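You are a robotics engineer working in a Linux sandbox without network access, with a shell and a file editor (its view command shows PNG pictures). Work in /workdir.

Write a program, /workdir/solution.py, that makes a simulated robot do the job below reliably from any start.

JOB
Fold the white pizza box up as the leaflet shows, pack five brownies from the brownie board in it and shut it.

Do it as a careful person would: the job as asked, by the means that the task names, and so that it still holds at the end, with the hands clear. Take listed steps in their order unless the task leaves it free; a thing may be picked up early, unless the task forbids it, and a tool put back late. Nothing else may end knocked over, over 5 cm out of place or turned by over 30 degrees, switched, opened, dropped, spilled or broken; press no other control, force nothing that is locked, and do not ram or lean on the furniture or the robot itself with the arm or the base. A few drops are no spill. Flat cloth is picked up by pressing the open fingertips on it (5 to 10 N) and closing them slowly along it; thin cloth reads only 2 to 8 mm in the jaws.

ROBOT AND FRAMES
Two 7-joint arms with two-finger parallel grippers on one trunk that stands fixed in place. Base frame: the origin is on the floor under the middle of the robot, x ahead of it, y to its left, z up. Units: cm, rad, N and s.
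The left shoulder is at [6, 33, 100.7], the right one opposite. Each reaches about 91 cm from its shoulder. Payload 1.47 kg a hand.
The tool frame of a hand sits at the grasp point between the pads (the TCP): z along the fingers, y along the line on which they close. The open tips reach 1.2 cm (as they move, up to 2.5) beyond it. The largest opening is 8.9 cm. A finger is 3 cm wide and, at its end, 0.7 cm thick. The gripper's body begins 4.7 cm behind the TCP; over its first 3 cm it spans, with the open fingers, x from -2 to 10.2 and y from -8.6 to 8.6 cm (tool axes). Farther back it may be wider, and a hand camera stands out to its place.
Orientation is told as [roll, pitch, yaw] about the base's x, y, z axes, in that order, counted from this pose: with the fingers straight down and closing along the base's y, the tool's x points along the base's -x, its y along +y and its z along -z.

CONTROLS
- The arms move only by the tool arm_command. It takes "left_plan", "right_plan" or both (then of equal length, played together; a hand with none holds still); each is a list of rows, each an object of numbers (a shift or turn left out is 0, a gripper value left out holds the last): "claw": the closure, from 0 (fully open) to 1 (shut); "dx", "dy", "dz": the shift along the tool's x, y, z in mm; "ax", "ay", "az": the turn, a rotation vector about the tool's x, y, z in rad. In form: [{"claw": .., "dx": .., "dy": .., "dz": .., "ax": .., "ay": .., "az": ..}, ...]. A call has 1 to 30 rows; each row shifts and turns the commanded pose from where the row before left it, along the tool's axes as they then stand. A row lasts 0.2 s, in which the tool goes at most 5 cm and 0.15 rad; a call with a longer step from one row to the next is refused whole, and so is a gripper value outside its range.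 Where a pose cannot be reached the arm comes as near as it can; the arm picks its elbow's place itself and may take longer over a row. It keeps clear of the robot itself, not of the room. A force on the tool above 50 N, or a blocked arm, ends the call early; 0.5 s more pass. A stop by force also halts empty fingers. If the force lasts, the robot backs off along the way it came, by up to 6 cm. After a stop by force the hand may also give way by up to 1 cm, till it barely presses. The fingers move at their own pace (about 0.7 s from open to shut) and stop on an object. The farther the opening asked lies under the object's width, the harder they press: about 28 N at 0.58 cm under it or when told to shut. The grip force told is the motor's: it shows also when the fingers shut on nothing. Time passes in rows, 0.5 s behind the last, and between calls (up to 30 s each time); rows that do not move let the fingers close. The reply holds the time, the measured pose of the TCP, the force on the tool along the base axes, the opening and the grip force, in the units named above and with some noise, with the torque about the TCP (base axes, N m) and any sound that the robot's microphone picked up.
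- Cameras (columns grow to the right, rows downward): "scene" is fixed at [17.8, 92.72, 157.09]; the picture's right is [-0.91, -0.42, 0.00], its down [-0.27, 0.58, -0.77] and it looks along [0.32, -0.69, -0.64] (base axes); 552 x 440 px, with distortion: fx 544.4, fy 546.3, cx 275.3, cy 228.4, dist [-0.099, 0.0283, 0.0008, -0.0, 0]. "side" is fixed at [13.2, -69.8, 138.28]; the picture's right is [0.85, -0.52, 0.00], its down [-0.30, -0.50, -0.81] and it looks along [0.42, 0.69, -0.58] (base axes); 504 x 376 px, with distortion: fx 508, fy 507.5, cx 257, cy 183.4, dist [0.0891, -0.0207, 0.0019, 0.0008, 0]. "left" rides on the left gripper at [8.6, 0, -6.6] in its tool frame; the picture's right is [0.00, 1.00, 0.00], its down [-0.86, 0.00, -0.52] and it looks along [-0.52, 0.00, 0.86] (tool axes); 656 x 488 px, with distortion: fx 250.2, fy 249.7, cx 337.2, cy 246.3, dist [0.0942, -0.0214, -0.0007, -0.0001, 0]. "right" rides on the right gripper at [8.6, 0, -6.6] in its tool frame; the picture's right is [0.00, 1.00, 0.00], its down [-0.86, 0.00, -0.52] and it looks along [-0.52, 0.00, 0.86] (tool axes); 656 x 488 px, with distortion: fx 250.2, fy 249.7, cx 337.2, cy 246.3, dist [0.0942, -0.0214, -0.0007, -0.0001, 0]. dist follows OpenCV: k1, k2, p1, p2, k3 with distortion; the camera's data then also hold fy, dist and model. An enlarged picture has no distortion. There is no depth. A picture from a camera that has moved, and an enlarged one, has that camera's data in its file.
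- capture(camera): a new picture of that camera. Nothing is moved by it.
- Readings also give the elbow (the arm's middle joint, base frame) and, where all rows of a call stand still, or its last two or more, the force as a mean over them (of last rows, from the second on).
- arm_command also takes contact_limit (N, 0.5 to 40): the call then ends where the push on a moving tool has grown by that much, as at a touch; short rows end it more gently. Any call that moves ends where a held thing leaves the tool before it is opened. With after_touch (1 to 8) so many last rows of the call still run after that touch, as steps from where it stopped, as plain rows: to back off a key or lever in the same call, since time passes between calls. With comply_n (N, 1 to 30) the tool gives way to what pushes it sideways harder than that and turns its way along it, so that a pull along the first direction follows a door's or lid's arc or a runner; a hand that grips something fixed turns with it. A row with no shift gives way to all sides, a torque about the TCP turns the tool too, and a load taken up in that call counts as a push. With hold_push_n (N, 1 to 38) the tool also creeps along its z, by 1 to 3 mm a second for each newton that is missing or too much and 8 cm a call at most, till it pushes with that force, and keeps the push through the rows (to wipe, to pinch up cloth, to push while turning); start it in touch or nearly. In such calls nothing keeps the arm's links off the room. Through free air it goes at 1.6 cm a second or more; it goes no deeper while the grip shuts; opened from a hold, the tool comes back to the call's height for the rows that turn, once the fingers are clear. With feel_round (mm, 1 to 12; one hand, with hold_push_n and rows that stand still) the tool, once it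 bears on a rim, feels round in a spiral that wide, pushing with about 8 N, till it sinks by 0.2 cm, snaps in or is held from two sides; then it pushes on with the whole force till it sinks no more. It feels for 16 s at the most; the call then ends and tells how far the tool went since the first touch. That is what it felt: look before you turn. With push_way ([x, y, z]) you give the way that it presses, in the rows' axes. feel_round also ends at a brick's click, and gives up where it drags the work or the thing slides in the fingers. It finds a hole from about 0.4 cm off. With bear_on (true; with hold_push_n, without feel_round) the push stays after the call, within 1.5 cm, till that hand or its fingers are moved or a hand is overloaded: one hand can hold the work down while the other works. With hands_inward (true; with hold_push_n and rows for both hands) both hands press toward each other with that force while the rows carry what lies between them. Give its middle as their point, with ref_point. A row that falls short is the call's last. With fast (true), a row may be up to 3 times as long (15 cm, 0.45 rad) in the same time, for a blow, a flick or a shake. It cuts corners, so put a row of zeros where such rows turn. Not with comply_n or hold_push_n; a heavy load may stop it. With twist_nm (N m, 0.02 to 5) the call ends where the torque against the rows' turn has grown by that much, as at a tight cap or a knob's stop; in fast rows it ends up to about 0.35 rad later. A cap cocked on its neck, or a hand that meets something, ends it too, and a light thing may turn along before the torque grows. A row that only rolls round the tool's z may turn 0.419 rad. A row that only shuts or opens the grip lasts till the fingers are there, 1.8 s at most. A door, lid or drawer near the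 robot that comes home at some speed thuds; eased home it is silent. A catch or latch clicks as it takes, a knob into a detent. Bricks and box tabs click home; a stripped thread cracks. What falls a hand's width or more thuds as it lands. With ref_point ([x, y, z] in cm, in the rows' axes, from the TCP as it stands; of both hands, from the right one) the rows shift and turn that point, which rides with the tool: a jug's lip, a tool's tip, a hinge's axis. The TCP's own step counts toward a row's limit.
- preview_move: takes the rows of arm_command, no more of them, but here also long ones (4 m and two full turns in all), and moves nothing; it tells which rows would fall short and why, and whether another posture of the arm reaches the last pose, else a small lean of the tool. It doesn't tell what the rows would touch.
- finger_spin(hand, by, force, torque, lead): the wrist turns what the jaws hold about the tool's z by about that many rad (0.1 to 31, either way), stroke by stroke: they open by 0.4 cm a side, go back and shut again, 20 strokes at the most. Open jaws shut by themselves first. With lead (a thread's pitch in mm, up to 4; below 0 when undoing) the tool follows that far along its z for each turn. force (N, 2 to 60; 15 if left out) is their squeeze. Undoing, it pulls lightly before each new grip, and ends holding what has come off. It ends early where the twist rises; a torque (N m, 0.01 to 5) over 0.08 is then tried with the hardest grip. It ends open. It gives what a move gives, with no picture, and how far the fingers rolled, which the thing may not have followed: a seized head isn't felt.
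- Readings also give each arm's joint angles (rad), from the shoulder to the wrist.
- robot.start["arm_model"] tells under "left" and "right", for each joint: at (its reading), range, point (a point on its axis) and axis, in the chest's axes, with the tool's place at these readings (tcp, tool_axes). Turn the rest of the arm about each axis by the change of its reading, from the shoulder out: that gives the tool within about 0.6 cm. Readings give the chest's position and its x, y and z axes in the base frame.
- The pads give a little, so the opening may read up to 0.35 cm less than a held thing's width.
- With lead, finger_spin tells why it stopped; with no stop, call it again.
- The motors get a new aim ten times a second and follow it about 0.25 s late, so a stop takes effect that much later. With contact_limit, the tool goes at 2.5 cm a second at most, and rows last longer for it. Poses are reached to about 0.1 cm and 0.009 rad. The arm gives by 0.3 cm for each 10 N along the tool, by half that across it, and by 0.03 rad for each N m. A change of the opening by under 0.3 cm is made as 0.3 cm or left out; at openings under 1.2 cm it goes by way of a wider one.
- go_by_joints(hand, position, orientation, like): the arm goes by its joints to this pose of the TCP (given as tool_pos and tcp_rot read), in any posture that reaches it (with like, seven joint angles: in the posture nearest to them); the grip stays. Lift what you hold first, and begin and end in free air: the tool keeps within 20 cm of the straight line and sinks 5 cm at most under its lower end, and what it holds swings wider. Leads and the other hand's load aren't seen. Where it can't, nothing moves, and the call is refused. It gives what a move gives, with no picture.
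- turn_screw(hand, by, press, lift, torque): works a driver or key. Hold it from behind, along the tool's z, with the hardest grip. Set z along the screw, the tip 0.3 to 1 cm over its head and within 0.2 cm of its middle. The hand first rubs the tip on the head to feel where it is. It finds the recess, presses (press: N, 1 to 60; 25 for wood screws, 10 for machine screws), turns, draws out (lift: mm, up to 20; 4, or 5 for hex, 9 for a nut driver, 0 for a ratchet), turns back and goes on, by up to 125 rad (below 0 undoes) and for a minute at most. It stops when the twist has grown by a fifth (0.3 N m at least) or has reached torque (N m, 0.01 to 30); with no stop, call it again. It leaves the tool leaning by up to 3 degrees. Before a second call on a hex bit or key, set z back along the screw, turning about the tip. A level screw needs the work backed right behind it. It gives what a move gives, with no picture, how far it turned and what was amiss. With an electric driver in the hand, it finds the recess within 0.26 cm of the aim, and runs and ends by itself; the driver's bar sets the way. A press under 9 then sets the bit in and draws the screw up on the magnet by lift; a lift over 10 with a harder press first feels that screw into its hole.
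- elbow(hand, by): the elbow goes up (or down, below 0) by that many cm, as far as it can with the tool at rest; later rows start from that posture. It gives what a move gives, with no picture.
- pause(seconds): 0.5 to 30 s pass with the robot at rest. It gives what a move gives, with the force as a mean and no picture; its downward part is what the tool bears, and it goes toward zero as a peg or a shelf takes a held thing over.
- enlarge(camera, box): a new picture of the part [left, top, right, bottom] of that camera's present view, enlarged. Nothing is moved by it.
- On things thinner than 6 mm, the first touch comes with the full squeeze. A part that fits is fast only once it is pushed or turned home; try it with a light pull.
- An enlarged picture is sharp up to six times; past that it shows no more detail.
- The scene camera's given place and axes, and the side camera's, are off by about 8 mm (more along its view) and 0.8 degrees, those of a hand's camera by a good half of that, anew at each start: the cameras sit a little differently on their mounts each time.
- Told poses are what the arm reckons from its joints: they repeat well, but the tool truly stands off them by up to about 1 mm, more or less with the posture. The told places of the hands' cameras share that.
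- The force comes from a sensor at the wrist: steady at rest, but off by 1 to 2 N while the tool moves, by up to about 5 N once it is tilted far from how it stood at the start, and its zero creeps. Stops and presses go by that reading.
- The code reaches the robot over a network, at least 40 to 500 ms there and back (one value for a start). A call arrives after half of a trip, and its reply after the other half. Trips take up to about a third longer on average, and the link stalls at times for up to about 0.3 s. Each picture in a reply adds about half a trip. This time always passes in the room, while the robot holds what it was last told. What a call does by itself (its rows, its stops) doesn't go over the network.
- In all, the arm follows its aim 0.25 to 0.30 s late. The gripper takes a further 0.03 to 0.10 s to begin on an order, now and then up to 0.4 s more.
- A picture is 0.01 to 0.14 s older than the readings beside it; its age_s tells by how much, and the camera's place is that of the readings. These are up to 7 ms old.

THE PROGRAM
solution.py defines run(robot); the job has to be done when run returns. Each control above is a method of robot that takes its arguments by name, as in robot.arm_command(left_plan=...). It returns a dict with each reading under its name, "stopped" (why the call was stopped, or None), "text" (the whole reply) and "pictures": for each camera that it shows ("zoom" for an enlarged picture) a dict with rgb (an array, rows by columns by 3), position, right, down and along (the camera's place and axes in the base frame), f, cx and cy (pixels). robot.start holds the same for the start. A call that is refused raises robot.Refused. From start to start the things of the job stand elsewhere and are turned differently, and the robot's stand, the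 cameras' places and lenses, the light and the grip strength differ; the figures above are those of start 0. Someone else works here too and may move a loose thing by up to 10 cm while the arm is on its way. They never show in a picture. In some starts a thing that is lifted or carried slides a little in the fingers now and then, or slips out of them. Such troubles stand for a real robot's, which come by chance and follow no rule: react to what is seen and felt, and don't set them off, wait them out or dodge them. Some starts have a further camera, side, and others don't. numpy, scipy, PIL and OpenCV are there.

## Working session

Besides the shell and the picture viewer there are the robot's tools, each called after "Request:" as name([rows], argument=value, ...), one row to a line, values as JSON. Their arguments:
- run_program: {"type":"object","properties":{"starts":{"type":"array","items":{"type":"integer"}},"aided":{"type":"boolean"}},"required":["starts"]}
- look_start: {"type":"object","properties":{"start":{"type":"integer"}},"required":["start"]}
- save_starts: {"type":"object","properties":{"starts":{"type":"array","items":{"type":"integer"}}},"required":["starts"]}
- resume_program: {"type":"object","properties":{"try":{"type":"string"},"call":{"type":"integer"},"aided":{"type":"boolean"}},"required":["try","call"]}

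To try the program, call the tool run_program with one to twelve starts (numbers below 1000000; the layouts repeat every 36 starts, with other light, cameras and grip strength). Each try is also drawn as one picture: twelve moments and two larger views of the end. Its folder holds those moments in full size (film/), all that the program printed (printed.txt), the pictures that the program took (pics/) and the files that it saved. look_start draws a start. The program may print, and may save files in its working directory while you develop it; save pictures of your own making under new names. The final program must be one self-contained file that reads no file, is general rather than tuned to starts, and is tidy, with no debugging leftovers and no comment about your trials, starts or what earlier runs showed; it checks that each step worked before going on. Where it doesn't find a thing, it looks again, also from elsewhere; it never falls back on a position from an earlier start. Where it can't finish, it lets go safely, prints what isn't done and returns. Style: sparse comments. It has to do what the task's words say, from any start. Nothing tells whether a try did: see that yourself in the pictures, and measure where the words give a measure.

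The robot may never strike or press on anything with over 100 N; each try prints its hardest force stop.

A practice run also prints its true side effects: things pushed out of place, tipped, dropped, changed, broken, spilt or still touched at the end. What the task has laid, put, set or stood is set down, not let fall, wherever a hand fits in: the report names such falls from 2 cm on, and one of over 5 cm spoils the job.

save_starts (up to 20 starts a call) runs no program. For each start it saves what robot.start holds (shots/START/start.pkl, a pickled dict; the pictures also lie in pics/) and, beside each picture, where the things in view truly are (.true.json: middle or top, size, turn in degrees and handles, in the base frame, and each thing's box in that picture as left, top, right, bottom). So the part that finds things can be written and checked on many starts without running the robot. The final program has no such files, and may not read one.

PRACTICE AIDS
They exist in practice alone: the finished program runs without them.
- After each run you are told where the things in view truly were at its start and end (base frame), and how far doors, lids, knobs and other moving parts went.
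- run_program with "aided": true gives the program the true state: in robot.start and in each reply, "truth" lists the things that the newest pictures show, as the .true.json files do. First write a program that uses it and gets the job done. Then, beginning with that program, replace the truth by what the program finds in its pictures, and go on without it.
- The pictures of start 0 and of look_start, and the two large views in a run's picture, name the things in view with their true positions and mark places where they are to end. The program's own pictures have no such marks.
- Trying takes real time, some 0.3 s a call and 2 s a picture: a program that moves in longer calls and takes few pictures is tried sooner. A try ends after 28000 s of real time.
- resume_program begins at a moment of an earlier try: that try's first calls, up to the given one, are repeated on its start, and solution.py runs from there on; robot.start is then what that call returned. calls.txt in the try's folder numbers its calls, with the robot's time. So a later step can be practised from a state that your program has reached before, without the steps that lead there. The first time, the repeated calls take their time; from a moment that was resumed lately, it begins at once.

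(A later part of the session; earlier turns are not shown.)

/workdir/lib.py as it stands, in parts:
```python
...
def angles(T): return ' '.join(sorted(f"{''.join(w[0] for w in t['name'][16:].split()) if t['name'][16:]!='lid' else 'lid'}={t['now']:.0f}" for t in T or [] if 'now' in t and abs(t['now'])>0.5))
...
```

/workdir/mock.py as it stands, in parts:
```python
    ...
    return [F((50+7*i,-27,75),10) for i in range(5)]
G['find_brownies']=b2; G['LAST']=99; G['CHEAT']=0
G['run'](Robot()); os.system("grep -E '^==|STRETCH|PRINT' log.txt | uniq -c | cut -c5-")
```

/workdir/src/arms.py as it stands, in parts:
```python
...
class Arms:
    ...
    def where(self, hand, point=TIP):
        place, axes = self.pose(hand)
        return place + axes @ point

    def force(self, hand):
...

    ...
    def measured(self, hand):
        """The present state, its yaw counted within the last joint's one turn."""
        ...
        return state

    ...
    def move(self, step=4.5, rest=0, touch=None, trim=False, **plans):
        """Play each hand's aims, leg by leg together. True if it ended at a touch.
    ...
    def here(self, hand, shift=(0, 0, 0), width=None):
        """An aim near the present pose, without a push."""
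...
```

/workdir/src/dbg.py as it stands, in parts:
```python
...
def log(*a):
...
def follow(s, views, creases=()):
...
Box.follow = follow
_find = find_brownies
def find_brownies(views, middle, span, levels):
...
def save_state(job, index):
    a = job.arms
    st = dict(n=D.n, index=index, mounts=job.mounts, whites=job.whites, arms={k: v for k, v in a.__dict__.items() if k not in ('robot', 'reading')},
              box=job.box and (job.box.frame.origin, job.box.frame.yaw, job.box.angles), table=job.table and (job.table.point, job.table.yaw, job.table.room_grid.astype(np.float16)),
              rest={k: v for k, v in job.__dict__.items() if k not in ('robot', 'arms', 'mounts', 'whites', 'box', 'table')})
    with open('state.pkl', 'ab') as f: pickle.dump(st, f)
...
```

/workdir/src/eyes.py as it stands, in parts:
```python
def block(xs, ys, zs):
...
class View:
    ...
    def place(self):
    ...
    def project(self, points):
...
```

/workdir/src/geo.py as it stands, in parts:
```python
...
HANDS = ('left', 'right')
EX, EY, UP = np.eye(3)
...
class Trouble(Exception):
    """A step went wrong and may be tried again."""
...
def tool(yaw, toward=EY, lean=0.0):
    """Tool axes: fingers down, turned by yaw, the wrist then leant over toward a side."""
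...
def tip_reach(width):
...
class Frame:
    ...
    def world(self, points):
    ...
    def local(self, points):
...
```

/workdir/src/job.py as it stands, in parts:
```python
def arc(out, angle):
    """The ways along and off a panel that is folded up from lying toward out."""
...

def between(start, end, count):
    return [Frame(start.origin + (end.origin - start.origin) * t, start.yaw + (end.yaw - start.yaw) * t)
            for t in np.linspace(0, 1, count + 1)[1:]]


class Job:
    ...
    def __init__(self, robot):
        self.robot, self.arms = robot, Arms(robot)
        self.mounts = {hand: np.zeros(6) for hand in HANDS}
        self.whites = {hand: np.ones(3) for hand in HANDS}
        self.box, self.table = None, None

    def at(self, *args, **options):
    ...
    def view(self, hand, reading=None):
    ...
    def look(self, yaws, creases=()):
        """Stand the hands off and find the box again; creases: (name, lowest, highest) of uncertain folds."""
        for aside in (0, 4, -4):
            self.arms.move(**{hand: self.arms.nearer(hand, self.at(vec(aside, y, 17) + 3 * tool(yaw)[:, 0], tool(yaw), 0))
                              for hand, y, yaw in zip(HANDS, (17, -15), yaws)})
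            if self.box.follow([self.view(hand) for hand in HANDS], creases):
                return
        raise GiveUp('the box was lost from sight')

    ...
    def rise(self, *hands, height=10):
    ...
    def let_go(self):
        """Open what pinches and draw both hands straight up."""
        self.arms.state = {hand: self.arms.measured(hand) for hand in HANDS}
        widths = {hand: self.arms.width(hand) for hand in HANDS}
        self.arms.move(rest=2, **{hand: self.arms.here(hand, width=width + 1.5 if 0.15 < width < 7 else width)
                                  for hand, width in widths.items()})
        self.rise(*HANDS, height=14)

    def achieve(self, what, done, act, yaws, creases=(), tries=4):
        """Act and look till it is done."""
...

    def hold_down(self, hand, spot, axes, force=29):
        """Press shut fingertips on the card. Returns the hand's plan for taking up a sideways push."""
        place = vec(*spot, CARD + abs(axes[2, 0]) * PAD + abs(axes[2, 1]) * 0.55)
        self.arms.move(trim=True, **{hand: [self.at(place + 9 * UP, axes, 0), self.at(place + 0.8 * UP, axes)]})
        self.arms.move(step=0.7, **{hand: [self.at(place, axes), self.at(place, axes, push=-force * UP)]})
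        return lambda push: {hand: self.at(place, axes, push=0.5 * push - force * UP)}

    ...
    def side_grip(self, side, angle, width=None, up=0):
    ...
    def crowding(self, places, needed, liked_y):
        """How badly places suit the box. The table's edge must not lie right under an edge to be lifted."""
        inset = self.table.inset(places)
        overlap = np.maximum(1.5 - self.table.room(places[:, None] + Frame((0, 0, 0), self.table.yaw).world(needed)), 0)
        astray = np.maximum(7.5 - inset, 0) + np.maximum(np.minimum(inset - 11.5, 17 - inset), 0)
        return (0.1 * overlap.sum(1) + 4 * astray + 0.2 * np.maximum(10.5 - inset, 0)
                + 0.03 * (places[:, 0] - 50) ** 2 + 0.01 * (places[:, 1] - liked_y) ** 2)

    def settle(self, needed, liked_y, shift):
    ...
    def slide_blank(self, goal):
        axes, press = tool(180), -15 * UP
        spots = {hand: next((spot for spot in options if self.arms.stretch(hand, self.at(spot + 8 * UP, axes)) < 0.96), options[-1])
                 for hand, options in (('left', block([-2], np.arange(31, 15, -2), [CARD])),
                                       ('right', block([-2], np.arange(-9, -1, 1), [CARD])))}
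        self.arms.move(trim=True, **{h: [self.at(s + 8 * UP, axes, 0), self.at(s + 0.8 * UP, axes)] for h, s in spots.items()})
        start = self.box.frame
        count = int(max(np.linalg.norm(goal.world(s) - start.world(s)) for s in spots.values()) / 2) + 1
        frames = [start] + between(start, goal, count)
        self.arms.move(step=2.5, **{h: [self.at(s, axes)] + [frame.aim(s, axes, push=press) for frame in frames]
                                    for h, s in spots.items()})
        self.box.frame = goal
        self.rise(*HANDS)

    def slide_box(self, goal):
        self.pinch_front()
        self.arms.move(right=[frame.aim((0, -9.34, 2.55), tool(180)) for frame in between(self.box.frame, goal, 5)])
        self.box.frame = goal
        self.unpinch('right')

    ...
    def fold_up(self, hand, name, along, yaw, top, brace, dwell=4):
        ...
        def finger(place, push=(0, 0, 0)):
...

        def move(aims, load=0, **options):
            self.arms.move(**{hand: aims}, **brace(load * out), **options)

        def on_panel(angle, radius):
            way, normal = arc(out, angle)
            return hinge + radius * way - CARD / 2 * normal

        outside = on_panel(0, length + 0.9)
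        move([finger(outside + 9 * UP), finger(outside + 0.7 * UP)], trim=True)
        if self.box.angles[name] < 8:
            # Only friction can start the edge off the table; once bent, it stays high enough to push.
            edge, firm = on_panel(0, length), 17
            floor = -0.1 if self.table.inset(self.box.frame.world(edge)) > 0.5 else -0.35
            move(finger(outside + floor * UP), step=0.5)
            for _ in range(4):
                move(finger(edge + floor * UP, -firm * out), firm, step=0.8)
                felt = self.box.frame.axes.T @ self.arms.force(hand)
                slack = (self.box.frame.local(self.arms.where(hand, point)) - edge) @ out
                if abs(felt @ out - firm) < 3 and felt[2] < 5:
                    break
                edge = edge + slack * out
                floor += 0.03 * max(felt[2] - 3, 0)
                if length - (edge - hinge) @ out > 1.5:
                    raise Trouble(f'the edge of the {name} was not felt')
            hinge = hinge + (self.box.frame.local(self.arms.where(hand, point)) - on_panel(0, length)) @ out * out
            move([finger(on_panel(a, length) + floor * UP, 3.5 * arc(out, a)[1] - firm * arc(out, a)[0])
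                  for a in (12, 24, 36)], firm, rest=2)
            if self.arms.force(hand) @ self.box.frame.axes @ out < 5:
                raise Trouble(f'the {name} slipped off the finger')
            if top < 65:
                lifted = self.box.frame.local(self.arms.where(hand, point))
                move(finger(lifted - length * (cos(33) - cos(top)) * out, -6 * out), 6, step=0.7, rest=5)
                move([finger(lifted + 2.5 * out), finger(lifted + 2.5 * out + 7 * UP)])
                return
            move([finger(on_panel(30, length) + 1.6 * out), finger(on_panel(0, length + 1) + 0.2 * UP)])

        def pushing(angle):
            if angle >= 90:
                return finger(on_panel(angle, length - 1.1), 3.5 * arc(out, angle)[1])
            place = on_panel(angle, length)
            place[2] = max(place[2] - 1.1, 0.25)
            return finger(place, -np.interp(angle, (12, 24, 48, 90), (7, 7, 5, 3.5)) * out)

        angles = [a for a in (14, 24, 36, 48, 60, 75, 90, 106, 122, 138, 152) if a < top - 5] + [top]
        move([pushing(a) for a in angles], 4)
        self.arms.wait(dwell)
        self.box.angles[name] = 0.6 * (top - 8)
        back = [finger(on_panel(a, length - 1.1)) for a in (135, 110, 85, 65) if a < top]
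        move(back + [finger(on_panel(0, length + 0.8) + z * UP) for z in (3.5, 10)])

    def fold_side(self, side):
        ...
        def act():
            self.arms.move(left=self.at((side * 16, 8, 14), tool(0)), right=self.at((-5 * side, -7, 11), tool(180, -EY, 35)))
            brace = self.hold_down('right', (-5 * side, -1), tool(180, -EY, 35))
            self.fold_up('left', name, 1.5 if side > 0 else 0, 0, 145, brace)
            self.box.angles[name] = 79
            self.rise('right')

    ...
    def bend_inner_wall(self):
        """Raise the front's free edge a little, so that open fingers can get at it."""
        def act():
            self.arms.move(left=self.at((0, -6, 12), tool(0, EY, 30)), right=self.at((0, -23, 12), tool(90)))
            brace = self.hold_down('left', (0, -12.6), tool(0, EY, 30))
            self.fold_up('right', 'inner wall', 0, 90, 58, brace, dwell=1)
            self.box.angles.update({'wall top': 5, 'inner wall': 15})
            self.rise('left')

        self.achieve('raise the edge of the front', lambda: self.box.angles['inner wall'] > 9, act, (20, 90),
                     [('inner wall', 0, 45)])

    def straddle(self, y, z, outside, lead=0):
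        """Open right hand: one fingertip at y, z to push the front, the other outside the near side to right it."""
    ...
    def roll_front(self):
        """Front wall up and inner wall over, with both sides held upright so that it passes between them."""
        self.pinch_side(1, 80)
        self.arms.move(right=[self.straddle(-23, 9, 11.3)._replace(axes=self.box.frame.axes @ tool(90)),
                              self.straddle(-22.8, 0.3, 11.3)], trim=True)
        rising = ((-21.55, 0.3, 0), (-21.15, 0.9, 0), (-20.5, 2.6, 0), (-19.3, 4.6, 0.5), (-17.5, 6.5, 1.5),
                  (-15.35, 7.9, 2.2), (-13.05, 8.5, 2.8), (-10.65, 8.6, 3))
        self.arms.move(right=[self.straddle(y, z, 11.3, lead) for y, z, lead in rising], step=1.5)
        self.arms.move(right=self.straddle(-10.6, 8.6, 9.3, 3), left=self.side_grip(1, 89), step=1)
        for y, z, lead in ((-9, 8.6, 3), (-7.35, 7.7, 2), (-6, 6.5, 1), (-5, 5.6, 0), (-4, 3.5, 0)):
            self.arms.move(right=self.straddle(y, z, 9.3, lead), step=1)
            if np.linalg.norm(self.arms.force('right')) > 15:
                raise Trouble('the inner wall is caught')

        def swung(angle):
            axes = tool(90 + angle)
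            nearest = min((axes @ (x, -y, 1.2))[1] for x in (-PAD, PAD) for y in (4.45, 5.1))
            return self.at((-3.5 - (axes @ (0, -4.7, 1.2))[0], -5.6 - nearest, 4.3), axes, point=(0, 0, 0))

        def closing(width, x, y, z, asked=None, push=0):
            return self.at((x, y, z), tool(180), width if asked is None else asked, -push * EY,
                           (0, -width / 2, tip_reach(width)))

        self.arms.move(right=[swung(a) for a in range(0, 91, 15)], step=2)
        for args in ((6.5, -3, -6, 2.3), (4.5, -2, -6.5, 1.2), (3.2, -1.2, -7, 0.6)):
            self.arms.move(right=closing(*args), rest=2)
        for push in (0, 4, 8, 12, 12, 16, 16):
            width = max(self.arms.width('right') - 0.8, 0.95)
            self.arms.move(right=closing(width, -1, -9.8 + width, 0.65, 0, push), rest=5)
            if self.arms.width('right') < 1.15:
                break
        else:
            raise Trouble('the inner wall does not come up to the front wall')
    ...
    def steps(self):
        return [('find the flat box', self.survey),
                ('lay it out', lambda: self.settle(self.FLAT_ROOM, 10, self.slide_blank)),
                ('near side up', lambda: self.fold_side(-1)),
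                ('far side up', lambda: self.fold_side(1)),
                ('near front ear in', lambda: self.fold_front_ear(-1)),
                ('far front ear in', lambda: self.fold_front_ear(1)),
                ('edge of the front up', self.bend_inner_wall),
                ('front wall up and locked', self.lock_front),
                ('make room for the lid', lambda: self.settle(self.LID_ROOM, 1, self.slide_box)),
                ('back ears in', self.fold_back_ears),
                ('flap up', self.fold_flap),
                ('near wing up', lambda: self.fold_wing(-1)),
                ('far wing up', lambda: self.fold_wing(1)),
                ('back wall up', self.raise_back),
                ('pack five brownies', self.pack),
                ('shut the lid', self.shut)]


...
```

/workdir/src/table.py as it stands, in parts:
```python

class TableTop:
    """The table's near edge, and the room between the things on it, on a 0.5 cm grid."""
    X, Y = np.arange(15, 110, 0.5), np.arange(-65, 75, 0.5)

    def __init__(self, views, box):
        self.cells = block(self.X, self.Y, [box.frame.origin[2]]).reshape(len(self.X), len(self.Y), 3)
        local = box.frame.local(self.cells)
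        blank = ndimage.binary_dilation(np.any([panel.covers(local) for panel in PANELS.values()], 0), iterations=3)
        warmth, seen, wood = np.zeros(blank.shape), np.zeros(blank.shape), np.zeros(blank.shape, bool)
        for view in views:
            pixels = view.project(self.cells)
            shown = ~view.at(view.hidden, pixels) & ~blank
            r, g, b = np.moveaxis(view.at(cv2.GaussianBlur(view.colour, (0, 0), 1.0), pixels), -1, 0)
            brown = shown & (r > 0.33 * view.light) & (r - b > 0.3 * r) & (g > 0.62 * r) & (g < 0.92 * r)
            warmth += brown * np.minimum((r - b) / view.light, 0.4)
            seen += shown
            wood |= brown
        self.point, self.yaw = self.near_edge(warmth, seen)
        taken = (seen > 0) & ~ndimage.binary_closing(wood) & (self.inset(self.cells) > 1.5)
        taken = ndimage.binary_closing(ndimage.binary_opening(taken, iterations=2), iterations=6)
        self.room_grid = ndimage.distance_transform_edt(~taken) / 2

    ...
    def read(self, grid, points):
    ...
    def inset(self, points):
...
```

View /workdir/v/a.png

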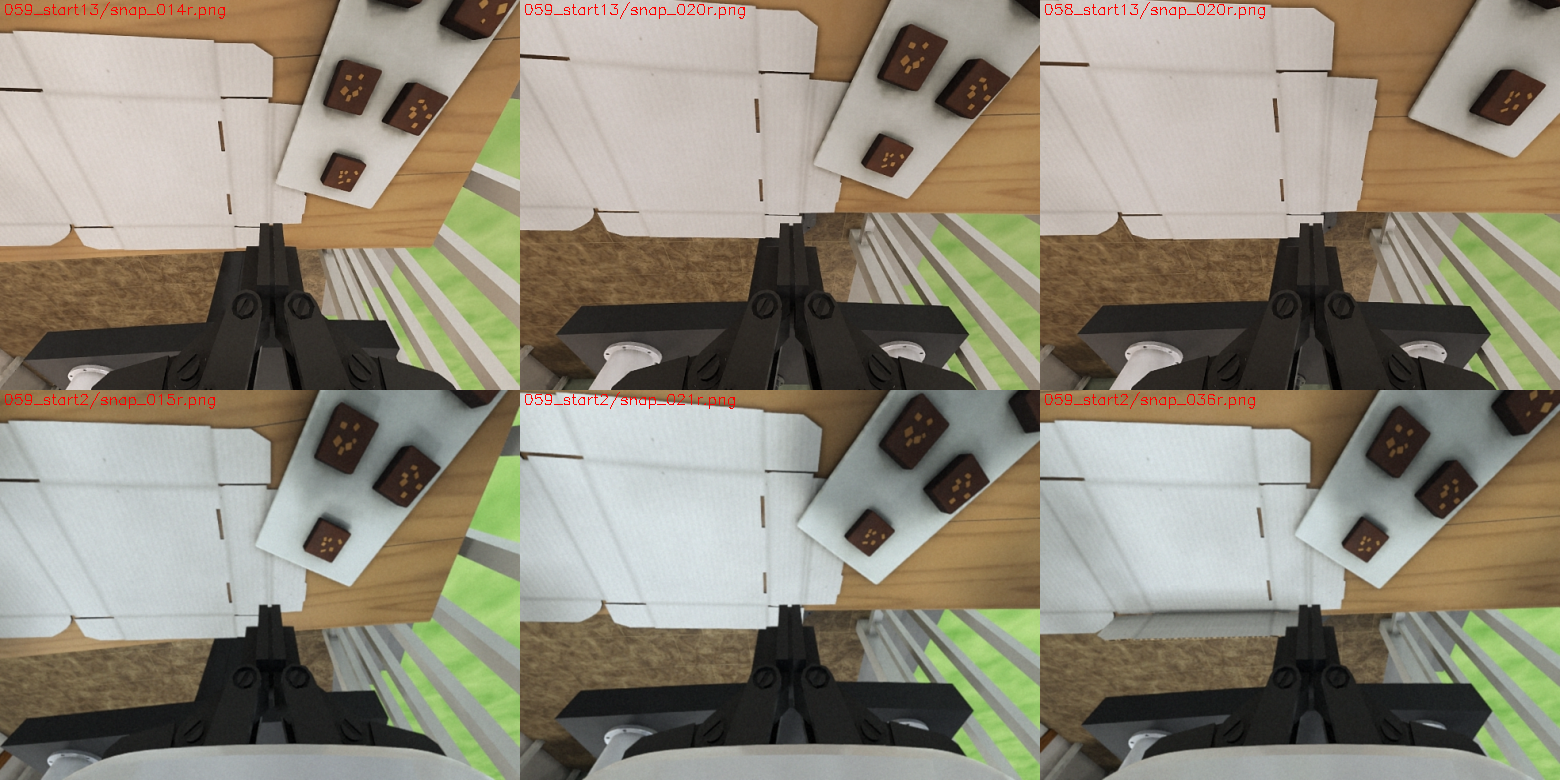

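```bash
cd /workdir && ./T 059 25 3 150 | grep -v LOOK | sed -n '5,10p;17,24p'; ./T 059 2 3 150| sed -n '5,10p;17,24p'; ./T 059 7 2 150 | sed -n '5,10p'; ./T 059 7 3 150 | sed -n '5,10p'; ./T 059 25 6 150 | head -26 | grep -v LOOK; ./T 059 7 6 150; ./T 059 7 7 170
```

```text
[46] 104 l(16.69 1.50 0.72) F(-0 0 0) w0.00 r(-5.05 -0.92 0.29) F(-1 1 26) w0.00  
[47] 106 l(16.65 1.48 -0.06) F(-0 0 2) w0.00 r(-5.05 -0.92 0.29) F(-1 1 25) w0.00  
[48] 108 l(15.76 1.42 -0.04) F(15 -0 4) w0.00 r(-5.04 -0.92 0.29) F(-8 2 25) w0.00  
[49] 110 l(13.70 1.28 1.65) F(-0 -0 -0) w0.00 r(-5.24 -1.01 0.32) F(-11 -0 26) w0.00  
PRINT fold the far side up: the far side slipped off the finger
[50] 111 l(13.82 1.31 1.64) F(-0 -0 -0) w0.00 r(-5.05 -1.00 0.32) F(-11 -1 26) w0.00  
[59] 129 l(16.61 1.45 -0.03) F(-0 1 1) w0.00 r(-4.42 -1.39 0.30) F(4 -3 33) w0.00  
[60] 131 l(15.78 1.38 -0.01) F(19 -1 1) w0.00 r(-4.44 -1.38 0.30) F(-5 -3 34) w0.00  
[61] 133 l(14.85 1.50 2.88) F(18 -0 6) w0.00 r(-4.46 -1.34 0.31) F(-5 -3 33) w0.00 fs=35 
[62] 135 l(16.75 1.45 0.28) F(-0 0 0) w0.00 r(-4.46 -1.34 0.31) F(3 -3 33) w0.00 fs=13 
[63] 138 l(7.66 1.30 3.07) F(4 0 7) w0.00 r(-4.47 -1.34 0.31) F(1 -4 34) w0.00 fbe=-4 ffe=-4 fs=137 
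[65] 145 l(16.57 1.39 10.06) F(-0 -0 -1) w0.00 r(-4.47 -1.33 0.31) F(2 -3 34) w0.00 fbe=-1 fs=80 
[66] 147 r(-4.57 -1.47 8.95) F(2 2 -9) w0.00 ffe=-1 
[67] 149 l(-2.84 15.88 17.05) F(-0 -0 0) w0.00 r(2.72 -15.10 16.12) F(2 2 -9) w0.00  
[40] 79 l(16.61 1.40 0.54) F(-0 1 0) w0.00 r(-5.04 -0.99 0.37) F(0 -1 26) w0.00  
[41] 80 l(16.70 1.56 -0.00) F(-0 -0 1) w0.00 r(-5.04 -0.99 0.37) F(0 -0 26) w0.00  
[42] 82 l(15.73 1.41 -0.00) F(16 -0 3) w0.00 r(-5.04 -0.99 0.37) F(-10 -0 27) w0.00  
[43] 83 l(13.73 1.33 1.83) F(1 -0 0) w0.00 r(-5.15 -1.00 0.33) F(-9 -1 26) w0.00  
PRINT fold the far side up: the far side slipped off the finger
[44] 84 l(13.93 1.46 1.75) F(0 -0 -0) w0.00 r(-5.14 -1.00 0.33) F(-9 1 24) w0.00  
[52] 99 l(16.82 1.60 0.70) F(0 0 0) w0.00 r(-4.54 -1.48 0.33) F(1 -5 34) w0.00  
[53] 100 l(16.62 1.48 -0.00) F(-1 -1 2) w0.00 r(-4.54 -1.48 0.33) F(2 -5 34) w0.00  
[54] 101 l(15.91 1.46 0.03) F(19 -2 0) w0.00 r(-4.55 -1.47 0.33) F(-6 -3 34) w0.00  
[55] 103 l(15.01 1.48 2.80) F(18 -2 5) w0.00 r(-4.56 -1.47 0.33) F(-6 -3 34) w0.00 fs=35 
[56] 104 l(16.92 1.55 0.16) F(-0 -1 -1) w0.00 r(-4.55 -1.47 0.32) F(1 -5 34) w0.00 fs=13 
[57] 107 l(7.94 1.53 3.02) F(5 -1 6) w0.00 r(-4.56 -1.46 0.32) F(1 -3 32) w0.00 fbe=-4 ffe=-4 fs=137 
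[59] 114 l(16.73 1.56 9.91) F(-0 -1 -1) w0.00 r(-4.57 -1.46 0.32) F(2 -3 33) w0.00 fbe=-1 fs=80 
[60] 116 r(-4.50 -1.65 9.04) F(3 2 -8) w0.00 ffe=-1 
[24] 49 l(-16.72 -0.06 0.76) F(-0 -0 0) w0.00 r(5.05 -1.02 0.37) F(0 0 23) w0.00  
[25] 50 l(-16.57 0.05 -0.33) F(0 0 -0) w0.00 r(5.05 -1.02 0.37) F(1 0 23) w0.00  
[26] 52 l(-15.66 -0.08 -0.11) F(-19 1 6) w0.00 r(5.05 -1.03 0.37) F(9 1 23) w0.00  
[27] 53 l(-15.66 -0.08 -0.11) F(-20 -0 4) w0.00 r(5.06 -1.03 0.37) F(9 1 23) w0.00  
[28] 54 l(-14.85 0.09 2.54) F(-15 0 3) w0.00 r(5.10 -1.03 0.37) F(10 1 23) w0.00 ns=31 
[29] 55 l(-16.63 0.03 0.21) F(0 0 -0) w0.00 r(5.10 -1.03 0.37) F(2 1 22) w0.00 ns=10 
[40] 77 l(16.58 1.53 0.60) F(0 0 -0) w0.00 r(-5.05 -1.04 0.36) F(-1 0 26) w0.00  
[41] 78 l(16.66 1.51 0.01) F(-0 0 1) w0.00 r(-5.06 -1.04 0.36) F(-1 0 26) w0.00  
[42] 79 l(15.73 1.35 0.02) F(16 -0 2) w0.00 r(-5.04 -1.05 0.36) F(-8 1 26) w0.00  
[43] 81 l(14.74 1.55 2.73) F(17 1 4) w0.00 r(-5.17 -1.08 0.36) F(-10 -1 27) w0.00 fs=32 
[44] 83 l(16.77 1.60 0.08) F(-0 -0 0) w0.00 r(-5.17 -1.07 0.36) F(-2 0 25) w0.00 fs=11 
[45] 86 l(7.66 1.46 2.92) F(4 -0 7) w0.00 r(-5.18 -1.07 0.36) F(-3 0 25) w0.00 fbe=-3 ffe=-4 fs=137 
== 6 edge of the front up call 91 robot 206s real 266s
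[92] 210 l(0.03 -6.06 11.95) F(-0 -0 0) w0.00 r(-0.19 -23.01 11.31) F(-0 -0 0) w0.00  
[93] 212 l(0.02 -12.65 1.35) F(0 -0 0) w0.00  
[94] 215 l(0.01 -12.53 0.29) F(0 -0 25) w0.00  
[95] 216 l(0.01 -12.53 0.29) F(1 -1 25) w0.00 r(-0.28 -22.98 0.01) F(0 -0 0) w0.00  
[96] 218 l(0.01 -12.53 0.29) F(1 -1 24) w0.00 r(-0.02 -22.92 -0.07) F(-8 -2 12) w0.00  
[97] 219 l(0.00 -12.53 0.29) F(-1 9 27) w0.00 r(0.22 -21.79 -0.09) F(-2 -16 10) w0.00  
[98] 220 l(0.00 -12.53 0.29) F(-1 9 26) w0.00 r(0.22 -21.79 -0.09) F(0 -17 6) w0.00  
[99] 222 l(0.00 -12.53 0.29) F(-1 9 26) w0.00 r(0.22 -21.79 -0.09) F(1 -16 5) w0.00  
[100] 224 l(0.00 -12.53 0.29) F(-1 9 26) w0.00 r(0.22 -21.21 2.44) F(3 -17 5) w0.00 iw=14 wt=14 
[101] 226 l(0.08 -12.15 0.28) F(-2 8 28) w0.00 r(0.37 -21.08 1.73) F(-4 -21 4) w0.00 iw=10 wt=10 
[102] 228 l(0.08 -12.16 0.29) F(-1 4 27) w0.00 r(0.32 -23.80 8.72) F(-0 -0 -0) w0.00 iw=-0 wt=0 
[103] 230 l(0.10 -12.12 9.94) F(-0 0 -0) w0.00  
[104] 233 l(-2.83 15.90 17.01) F(-0 -0 -0) w0.00 r(0.19 -17.99 16.22) F(-0 -0 -0) w0.00  
[107] 238 l(-0.04 -6.01 11.94) F(-0 0 -0) w0.00 r(0.07 -22.98 11.34) F(-0 -0 -0) w0.00  
[108] 240 l(-0.04 -12.52 1.39) F(-0 -0 -0) w0.00  
[109] 242 l(0.05 -12.55 0.30) F(0 -1 26) w0.00  
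[110] 244 l(0.05 -12.55 0.29) F(1 -2 25) w0.00 r(-0.04 -22.96 0.04) F(0 0 -0) w0.00  
[111] 245 l(0.05 -12.56 0.30) F(2 -2 24) w0.00 r(0.01 -22.91 -0.06) F(-6 -3 13) w0.00  
[112] 247 l(0.05 -12.54 0.29) F(0 7 26) w0.00 r(0.26 -21.81 -0.07) F(-2 -18 11) w0.00  
[113] 248 l(0.05 -12.55 0.29) F(0 7 26) w0.00 r(0.26 -21.81 -0.07) F(-0 -17 7) w0.00  
[114] 249 l(0.05 -12.55 0.29) F(0 7 26) w0.00 r(0.26 -21.80 -0.07) F(1 -16 5) w0.00  
[115] 250 l(0.05 -12.55 0.29) F(0 7 26) w0.00 r(0.26 -21.80 -0.07) F(2 -16 4) w0.00  
[116] 252 l(0.05 -12.54 0.29) F(0 8 26) w0.00 r(0.23 -21.17 2.52) F(3 -17 5) w0.00 iw=15 wt=15 
[117] 255 l(0.14 -12.15 0.28) F(-1 8 28) w0.00 r(0.43 -21.07 1.83) F(-4 -21 5) w0.00 iw=12 wt=9 
== 6 edge of the front up call 73 robot 145s real 196s
[74] 148 l(0.13 -5.89 12.07) F(-0 0 0) w0.00 r(0.01 -23.08 12.01) F(0 -0 -0) w0.00  
[75] 150 l(0.05 -12.59 1.42) F(-0 0 -1) w0.00  
[76] 152 l(-0.10 -12.62 0.35) F(0 -2 26) w0.00  
[77] 153 l(-0.10 -12.62 0.35) F(0 -2 26) w0.00 r(-0.04 -22.80 0.74) F(0 -0 -0) w0.00  
[78] 154 l(-0.10 -12.62 0.35) F(0 -2 26) w0.00 r(0.09 -22.72 -0.00) F(-1 -0 2) w0.00  
[79] 156 l(-0.10 -12.61 0.34) F(-0 8 28) w0.00 r(-0.09 -21.87 -0.00) F(-2 -20 4) w0.00  
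[80] 158 l(-0.10 -12.62 0.34) F(-1 8 28) w0.00 r(-0.08 -21.18 2.66) F(-1 -19 7) w0.00 iw=16 wt=14 
[81] 160 l(-0.04 -12.25 0.34) F(-1 7 30) w0.00 r(0.07 -20.70 2.86) F(-4 -23 11) w0.00 iw=20 
[82] 161 l(-0.04 -12.26 0.35) F(-1 4 29) w0.00 r(-0.08 -23.68 9.58) F(-0 1 -0) w0.00 iw=4 wt=0 
[83] 162 l(-0.09 -12.15 9.97) F(-0 -0 0) w0.00  
[84] 165 l(-2.86 15.97 16.93) F(0 -0 1) w0.00 r(0.03 -18.08 16.91) F(-0 0 -0) w0.00  
  LOOK True 194/199 0.6s at [51.08 10.1  73.94] -2.9 true ([51.1, 10.1, 74.2], -3.0) ffe=85 fs=80 iw=6 nfe=85 ns=81 wt=-2
[87] 169 l(-0.13 -6.04 12.02) F(-1 -1 0) w0.00 r(0.02 -23.09 12.05) F(-0 0 0) w0.00  
[88] 171 l(-0.18 -12.68 1.30) F(-0 -0 0) w0.00  
[89] 172 l(0.02 -12.45 0.34) F(0 -1 27) w0.00  
[90] 175 l(0.02 -12.45 0.33) F(0 -1 27) w0.00 r(0.01 -22.81 0.69) F(-0 0 0) w0.00  
[91] 176 l(0.02 -12.45 0.33) F(1 -1 27) w0.00 r(0.07 -22.64 -0.01) F(-0 1 4) w0.00  
[92] 178 l(0.02 -12.45 0.34) F(-0 9 27) w0.00 r(-0.02 -21.85 -0.03) F(-1 -19 5) w0.00  
[93] 179 l(0.02 -12.45 0.34) F(-1 9 27) w0.00 r(-0.01 -21.85 -0.03) F(-1 -19 5) w0.00  
[94] 180 l(0.02 -12.45 0.34) F(-0 9 27) w0.00 r(-0.01 -20.96 2.70) F(1 -16 7) w0.00 iw=23 wt=14 
[95] 182 l(0.02 -12.43 0.34) F(-1 4 27) w0.00 r(-0.09 -19.17 2.67) F(-1 -4 1) w0.00 iw=48 wt=16 
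[96] 184 l(0.03 -12.43 0.33) F(-0 -1 28) w0.00 r(-0.02 -23.39 9.64) F(0 -0 0) w0.00 iw=22 wt=3 
[97] 187 l(0.08 -12.30 10.01) F(-0 -0 -0) w0.00  
[98] 190 l(-2.64 16.09 17.02) F(0 0 1) w0.00 r(0.01 -18.03 16.89) F(-0 -0 -0) w0.00  
  LOOK True 198/204 0.5s at [51.01 10.28 73.94] -2.9 true ([51.0, 10.2, 74.2], -3.0) ffe=85 fs=80 iw=18!22 nfe=85 ns=81 wt=7!3
== 7 front wall up and locked call 100 robot 190s real 251s
[101] 194 l(9.70 5.65 2.86) F(-0 0 0) w4.00  
[102] 196 l(9.69 5.47 2.94) F(-0 -0 -0) w0.28 g25.3  
[103] 198 r(-6.81 -22.88 -1.15) F(0 0 0) w8.88  
[104] 201 r(-7.92 -9.42 5.01) F(1 -2 2) w8.88 fw=63 iw=49 wt=15 
[105] 203 l(9.43 5.71 3.00) F(2 2 -0) w0.28 g24.7 r(-6.00 -9.38 4.96) F(-2 -2 2) w8.93 g0.7 ffe=88 fs=89 fw=70 iw=45 ns=84 
[106] 204 r(-6.04 -7.82 4.93) F(-2 -2 1) w8.93 fw=83 iw=41 nfe=89 wt=12 
[107] 205 r(-5.40 -6.52 4.44) F(-2 -2 2) w8.93 fw=90 iw=48 nfe=91 wt=16 
[108] 206 r(-4.98 -5.53 3.83) F(-2 -2 2) w8.88 iw=63 ns=86 wt=19 
[109] 207 r(-4.73 -5.01 3.42) F(-3 -3 5) w8.93 g0.5 iw=72 
[110] 208 r(-4.90 -3.96 2.35) F(-2 -1 3) w8.99 g1.4 iw=98 ns=89 
   BOX MOVED [51.0, 10.2, 74.2] -3.0 -> [52.9, 8.9, 75.0] 9.0
[111] 212 r(-3.81 -10.14 1.83) F(-9 -3 3) w8.88 g0.9 |l F(7 2 -1) ffe=85 fw=23 iw=67 nfe=86 ns=81 wt=9 
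[112] 213 r(-3.34 -9.48 1.87) F(-10 -5 4) w6.64 g4.1 |l F(9 4 -2) iw=84 wt=13 
[113] 214 r(-2.58 -9.62 0.84) F(-15 -14 3) w4.79 g8.1 |l F(15 14 -2) iw=86 nfe=102 
[114] 216 r(-1.81 -9.86 0.45) F(-21 -21 10) w3.64 g12.1 |l F(17 20 -1) fw=20 nfe=110 
[115] 218 r(-1.47 -9.92 0.52) F(-20 -26 10) w3.05 g22.4 |l F(18 23 -2) fs=91 nfe=120 
[116] 220 r(-1.36 -10.19 0.54) F(-18 -21 9) w2.83 g22.9 |l F(16 23 -1) nfe=118 
[117] 222 r(-1.22 -10.54 0.55) F(-16 -20 9) w2.63 g23.0 |l F(15 21 -1) nfe=115 ns=83 
[118] 224 r(-1.08 -10.87 0.55) F(-16 -18 10) w2.49 g24.9 |l F(13 21 -1) nfe=112 
[119] 225 r(-1.07 -10.88 0.55) F(-16 -18 10) w2.49 g24.4 |l F(14 21 -1)  
[120] 227 r(-1.02 -11.07 0.54) F(-15 -16 10) w2.44 g22.5 |l F(13 20 -1) ffe=87 
[121] 229 r(-0.98 -11.11 0.54) F(-15 -16 10) w2.41 g22.8 |l F(13 19 -1) nfe=110 
PRINT lock the front wall: the inner wall does not come up to the front wall
[122] 230 l(9.74 5.83 3.09) F(3 3 0) w2.97 g1.4 r(-0.77 -10.52 0.54) F(-3 -4 1) w4.00 g1.8 iw=49 ns=92 wt=6 
   BOX MOVED [54.4, 9.3, 74.1] 15.0 -> [51.4, 8.2, 74.1] 10.0
[123] 232 l(8.63 3.79 13.72) F(-0 -0 -0) w2.88 r(-0.42 -9.55 14.17) F(-0 -1 -0) w3.92 ffe=85 fs=80 fw=31 nfe=86 ns=81 
[124] 235 l(2.85 15.55 16.66) F(-0 -0 0) w0.00 r(3.59 -13.86 17.11) F(-0 0 -1) w0.00  
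  LOOK True 181/234 2.1s at [51.38  8.62 73.94] 10.2 true ([51.4, 8.2, 74.1], 10.0) ffe=85 fs=80 fw=43!31 iw=23!48 nfe=82!86 ns=81 wt=7
  CHEAT frame
PRINT Stopped: could not lock the front wall. Not done: front wall up and locked, make room for the lid, back ears in, flap up, near wing up, far wing up, back wall up, p
[127] 239 l(6.42 16.43 16.62) F(-0 -0 0) w0.00 r(0.45 -12.19 17.26) F(0 -0 0) w0.00  
[128] 240 l(6.62 16.24 17.07) F(-0 -0 0) w0.00 r(0.50 -12.16 17.92) F(-0 -0 -0) w0.00  
```

```bash
cd /workdir
cat > sub.py <<'E'
def sub(f,a,b,n=1):
    f='/workdir/src/'+f+'.py'; s=open(f).read(); assert s.count(a)>=1,(f,a); open(f,'w').write(s.replace(a,b) if n==0 else s.replace(a,b,n))
def cut(f,start,end,new):
    f='/workdir/src/'+f+'.py'; s=open(f).read(); i=s.index(start); j=s.index(end,i) if end else len(s); open(f,'w').write(s[:i]+new+s[j:])
E
python3 - <<'E'
from sub import *
sub('job',"""        self.arms.state = {hand: self.arms.measured(hand) for hand in HANDS}
        widths""","        widths")
sub('job',"def hold_down(self, hand, spot, axes, force=29):","def hold_down(self, hand, spot, axes, force=32):")
sub('job',"""            if self.box.follow([self.view(hand) for hand in HANDS], creases):""","""            self.views = [self.view(hand) for hand in HANDS]
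            if self.box.follow(self.views, creases):""")
sub('job',"self.box, self.table = None, None","self.box, self.table, self.views = None, None, []")
sub('job',"+ 0.03 * (places[:, 0] - 50) ** 2 + 0.01","+ 0.03 * (places[:, 0] - 50) ** 2 + 2 * np.maximum(places[:, 0] - 55.8, 0) + 0.01")
sub('job',"""        frames = [start] + between(start, goal, count)
""","""        frames = [start] + between(start, goal, count, 1.17)
""")
sub('job',"def between(start, end, count):","def between(start, end, count, reach=1.0):")
sub('job',"np.linspace(0, 1, count + 1)[1:]]","np.linspace(0, reach, count + 1)[1:]]")
sub('job',"""    def slide_box(self, goal):""",'''    def lay_out(self):
        """Slide the blank to a free place. If the board came along on it, push that back."""
        first = self.box.frame.origin
        self.settle(self.FLAT_ROOM, 10, self.slide_blank)

        def clear():
            ahead = self.box.frame.world(block(np.arange(-12, 10, 0.5), np.arange(-25, -21.6, 0.5), [0]))
            return covered(self.views, ahead[self.table.inset(ahead) > 1.5]) < 0.04

        def act():
            back = self.box.frame.local(first)
            drift, axes = np.clip(back[0] / max(-back[1], 1), -0.4, 0.4), tool(90)
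            self.arms.move(left=self.at((0, 14, 12), tool(180)), right=self.at((2, -7, 10), axes, 7))
            self.hold_down('left', (0, 12), tool(180), 20)
            self.arms.move(right=self.at((2, -7, 0.55), axes, point=(0, 0, tip_reach(7))), trim=True)
            self.arms.move(right=self.at((2 + 18 * drift, -25.5, 0.55), axes, point=(0, 0, tip_reach(7))), step=1.5)
            self.arms.move(right=self.arms.here('right', self.box.frame.axes @ EY))
            self.rise(*HANDS)

        self.achieve('clear the front of the blank', clear, act, (180, 180), tries=3)

    def slide_box(self, goal):''')
sub('job',"lambda: self.settle(self.FLAT_ROOM, 10, self.slide_blank))","self.lay_out)")
cut('job',"        outside = on_panel(0, length + 0.9)","        def pushing(angle):",'''        outside = on_panel(0, length + 0.9)
        move([finger(outside + 7.5 * UP), finger(outside + 0.7 * UP)], trim=True)
        if self.box.angles[name] < 8:
            # Only friction can start the edge off the table; once bent, it stays high enough to push.
            def finger_place():
                return self.box.frame.local(self.arms.where(hand, point))

            move(finger(outside - 0.35 * UP), step=0.5, rest=1)
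            floor = finger_place()[2] - 0.05 if self.arms.force(hand)[2] > 2 else -0.35
            edge, firm, extra = on_panel(0, length), 19, 0
            for _ in range(5):
                move(finger(edge + floor * UP, -(firm + extra) * out), firm, step=0.8)
                felt = self.box.frame.axes.T @ self.arms.force(hand)
                edge = edge + (finger_place() - edge) @ out * out
                if length - (edge - hinge) @ out > 1.5:
                    raise Trouble(f'the edge of the {name} was not felt')
                missing = firm - felt @ out + 0.4 * max(felt[2], 0)
                if abs(missing) < 2 and felt[2] < 5:
                    break
                extra = np.clip(extra + 0.6 * missing, -4, 4)
                floor += 0.04 * max(felt[2] - 2, 0)
            hinge = hinge + edge - on_panel(0, length)
            rising = [finger(on_panel(a, length) + floor * UP, 3.5 * arc(out, a)[1] - (firm + extra) * arc(out, a)[0])
                      for a in (19, 36)]
            move(rising, firm)
            if self.arms.force(hand) @ self.box.frame.axes @ out < 5:
                raise Trouble(f'the {name} slipped off the finger')
            if top < 55:
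                move(finger(on_panel(top, length) + (floor - 0.2) * UP, -7 * out), 7, step=0.6, rest=4)
                move([finger(outside + z * UP) for z in (3, 9)])
                return
            move([finger(on_panel(30, length) + 1.6 * out), finger(on_panel(0, length + 1) + 0.2 * UP)])

''')
sub('job',"for z in (3.5, 10)])","for z in (3.5, 8)])")
sub('job',"self.at((side * 16, 8, 14), tool(0))","self.at((side * 13, 8, 13), tool(0))")
sub('job',"'inner wall', 0, 90, 58, brace, dwell=1)","'inner wall', 0, 90, 47, brace, dwell=1)")
sub('job',"""            self.box.angles.update({'wall top': 5, 'inner wall': 15})""","""            self.box.angles.update({'wall top': 1, 'inner wall': 12})""")
sub('job',"lambda: self.box.angles['inner wall'] > 9, act, (20, 90),\n                     [('inner wall', 0, 45)])","lambda: self.box.angles['wall top'] + self.box.angles['inner wall'] > 8,\n                     act, (20, 90), [('inner wall', 0, 45)])")
cut('job',"        self.arms.move(right=self.straddle(-10.6, 8.6, 9.3, 3)","        def swung(angle):",'''        self.arms.move(right=self.straddle(-10.7, 7.6, 9.3, 3), left=self.side_grip(1, 89), step=1)
        # Pushed close above the wall's top, the lower of the two creases there gives first.
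        for y, z, lead, push in ((-9.95, 7.3, 3, (0, 8, -3)), (-9.3, 6.75, 3, (0, 8, -5)), (-8.8, 6.0, 2.5, (0, 5, -7)),
                                 (-6.2, 5.9, 1, (0, 2, -3)), (-5.7, 4.8, 0, (0, 0, -7)), (-5.9, 4.1, 0, (0, 0, -7))):
            aim = self.straddle(y, z, 9.3, lead)
            self.arms.move(right=aim._replace(push=self.box.frame.axes @ push), step=0.8)
            if np.linalg.norm(self.arms.force('right')) > 25:
                raise Trouble('the inner wall is caught')

''')
sub('job',"-5.6 - nearest, 4.3), axes, point=(0, 0, 0))","-7.3 - nearest, 5.0), axes, point=(0, 0, 0))")
sub('job',"((6.5, -3, -6, 2.3), (4.5, -2, -6.5, 1.2), (3.2, -1.2, -7, 0.6))","((5, -3, -7.2, 3.4), (3.2, -2, -7.1, 2.3), (3, -1.2, -7, 0.6))")
cut('table',"class TableTop:","class TableTop:",'''def wood_at(view, points):
    """Which points a view shows, which of them as bare wood, and how warm their colour is."""
    pixels = view.project(points)
    shown = ~view.at(view.hidden, pixels)
    r, g, b = np.moveaxis(view.at(cv2.GaussianBlur(view.colour, (0, 0), 1.0), pixels), -1, 0)
    brown = shown & (r > 0.33 * view.light) & (r - b > 0.3 * r) & (g > 0.62 * r) & (g < 0.92 * r)
    return shown, brown, brown * np.minimum((r - b) / view.light, 0.4)


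def covered(views, points):
    """The part of some points of the table that something lies on."""
    shown, brown, _ = np.any([wood_at(view, points) for view in views], 0)
    return (shown & ~brown).sum() / max(shown.sum(), 1)


''')
cut('table',"        warmth, seen, wood = np.zeros","        self.point, self.yaw","        seen, wood, warmth = np.sum([wood_at(view, self.cells) for view in views], 0) * ~blank\n")
sub('table',"binary_closing(wood)","binary_closing(wood > 0)")
sub('dbg',"'mounts', 'whites', 'box', 'table')","'mounts', 'whites', 'box', 'table', 'views')")
sub('dbg',"_find = find_brownies","""_cov = covered
def covered(views, points):
    c = _cov(views, points); log('  COVERED', round(c, 3)); return c
_find = find_brownies""")
E
sed -i "s/^G\['find_brownies'\]=b2;/G['covered']=(lambda f,n=[0]: lambda v,p:(f(v,p),n.append(0),1.*(len(n)==2))[2])(G['covered']); G['find_brownies']=b2;/" mock.py
./M cheat=1 last=8 && python3 mock.py | tail -22
```

```text
Tue Dec 29 05:10:05 2026
  1 == 0 find the flat box call 0 robot 0s real 0s
  1 == 1 lay it out call 14 robot 16s real 4s
  1 == 2 near side up call 24 robot 32s real 5s
  1 == 3 far side up call 39 robot 60s real 6s
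  1 == 4 near front ear in call 54 robot 83s real 6s
  1 == 5 far front ear in call 65 robot 105s real 6s
  1 == 6 edge of the front up call 76 robot 127s real 6s
  1 == 7 front wall up and locked call 89 robot 143s real 7s
  1 == 8 make room for the lid call 120 robot 194s real 7s
  1 == 9 back ears in call 120 robot 194s real 7s
  1 == 10 flap up call 135 robot 226s real 7s
  1 == 11 near wing up call 150 robot 247s real 7s
  1 == 12 far wing up call 166 robot 277s real 8s
  1 == 13 back wall up call 182 robot 303s real 8s
  1 == 14 pack five brownies call 196 robot 329s real 8s
  1 == 15 shut the lid call 248 robot 408s real 9s
  1 PRINT The box is folded, holds five brownies and is shut.
  1 == end call 268 robot 445s real 9s
The box is folded, holds five brownies and is shut.
```

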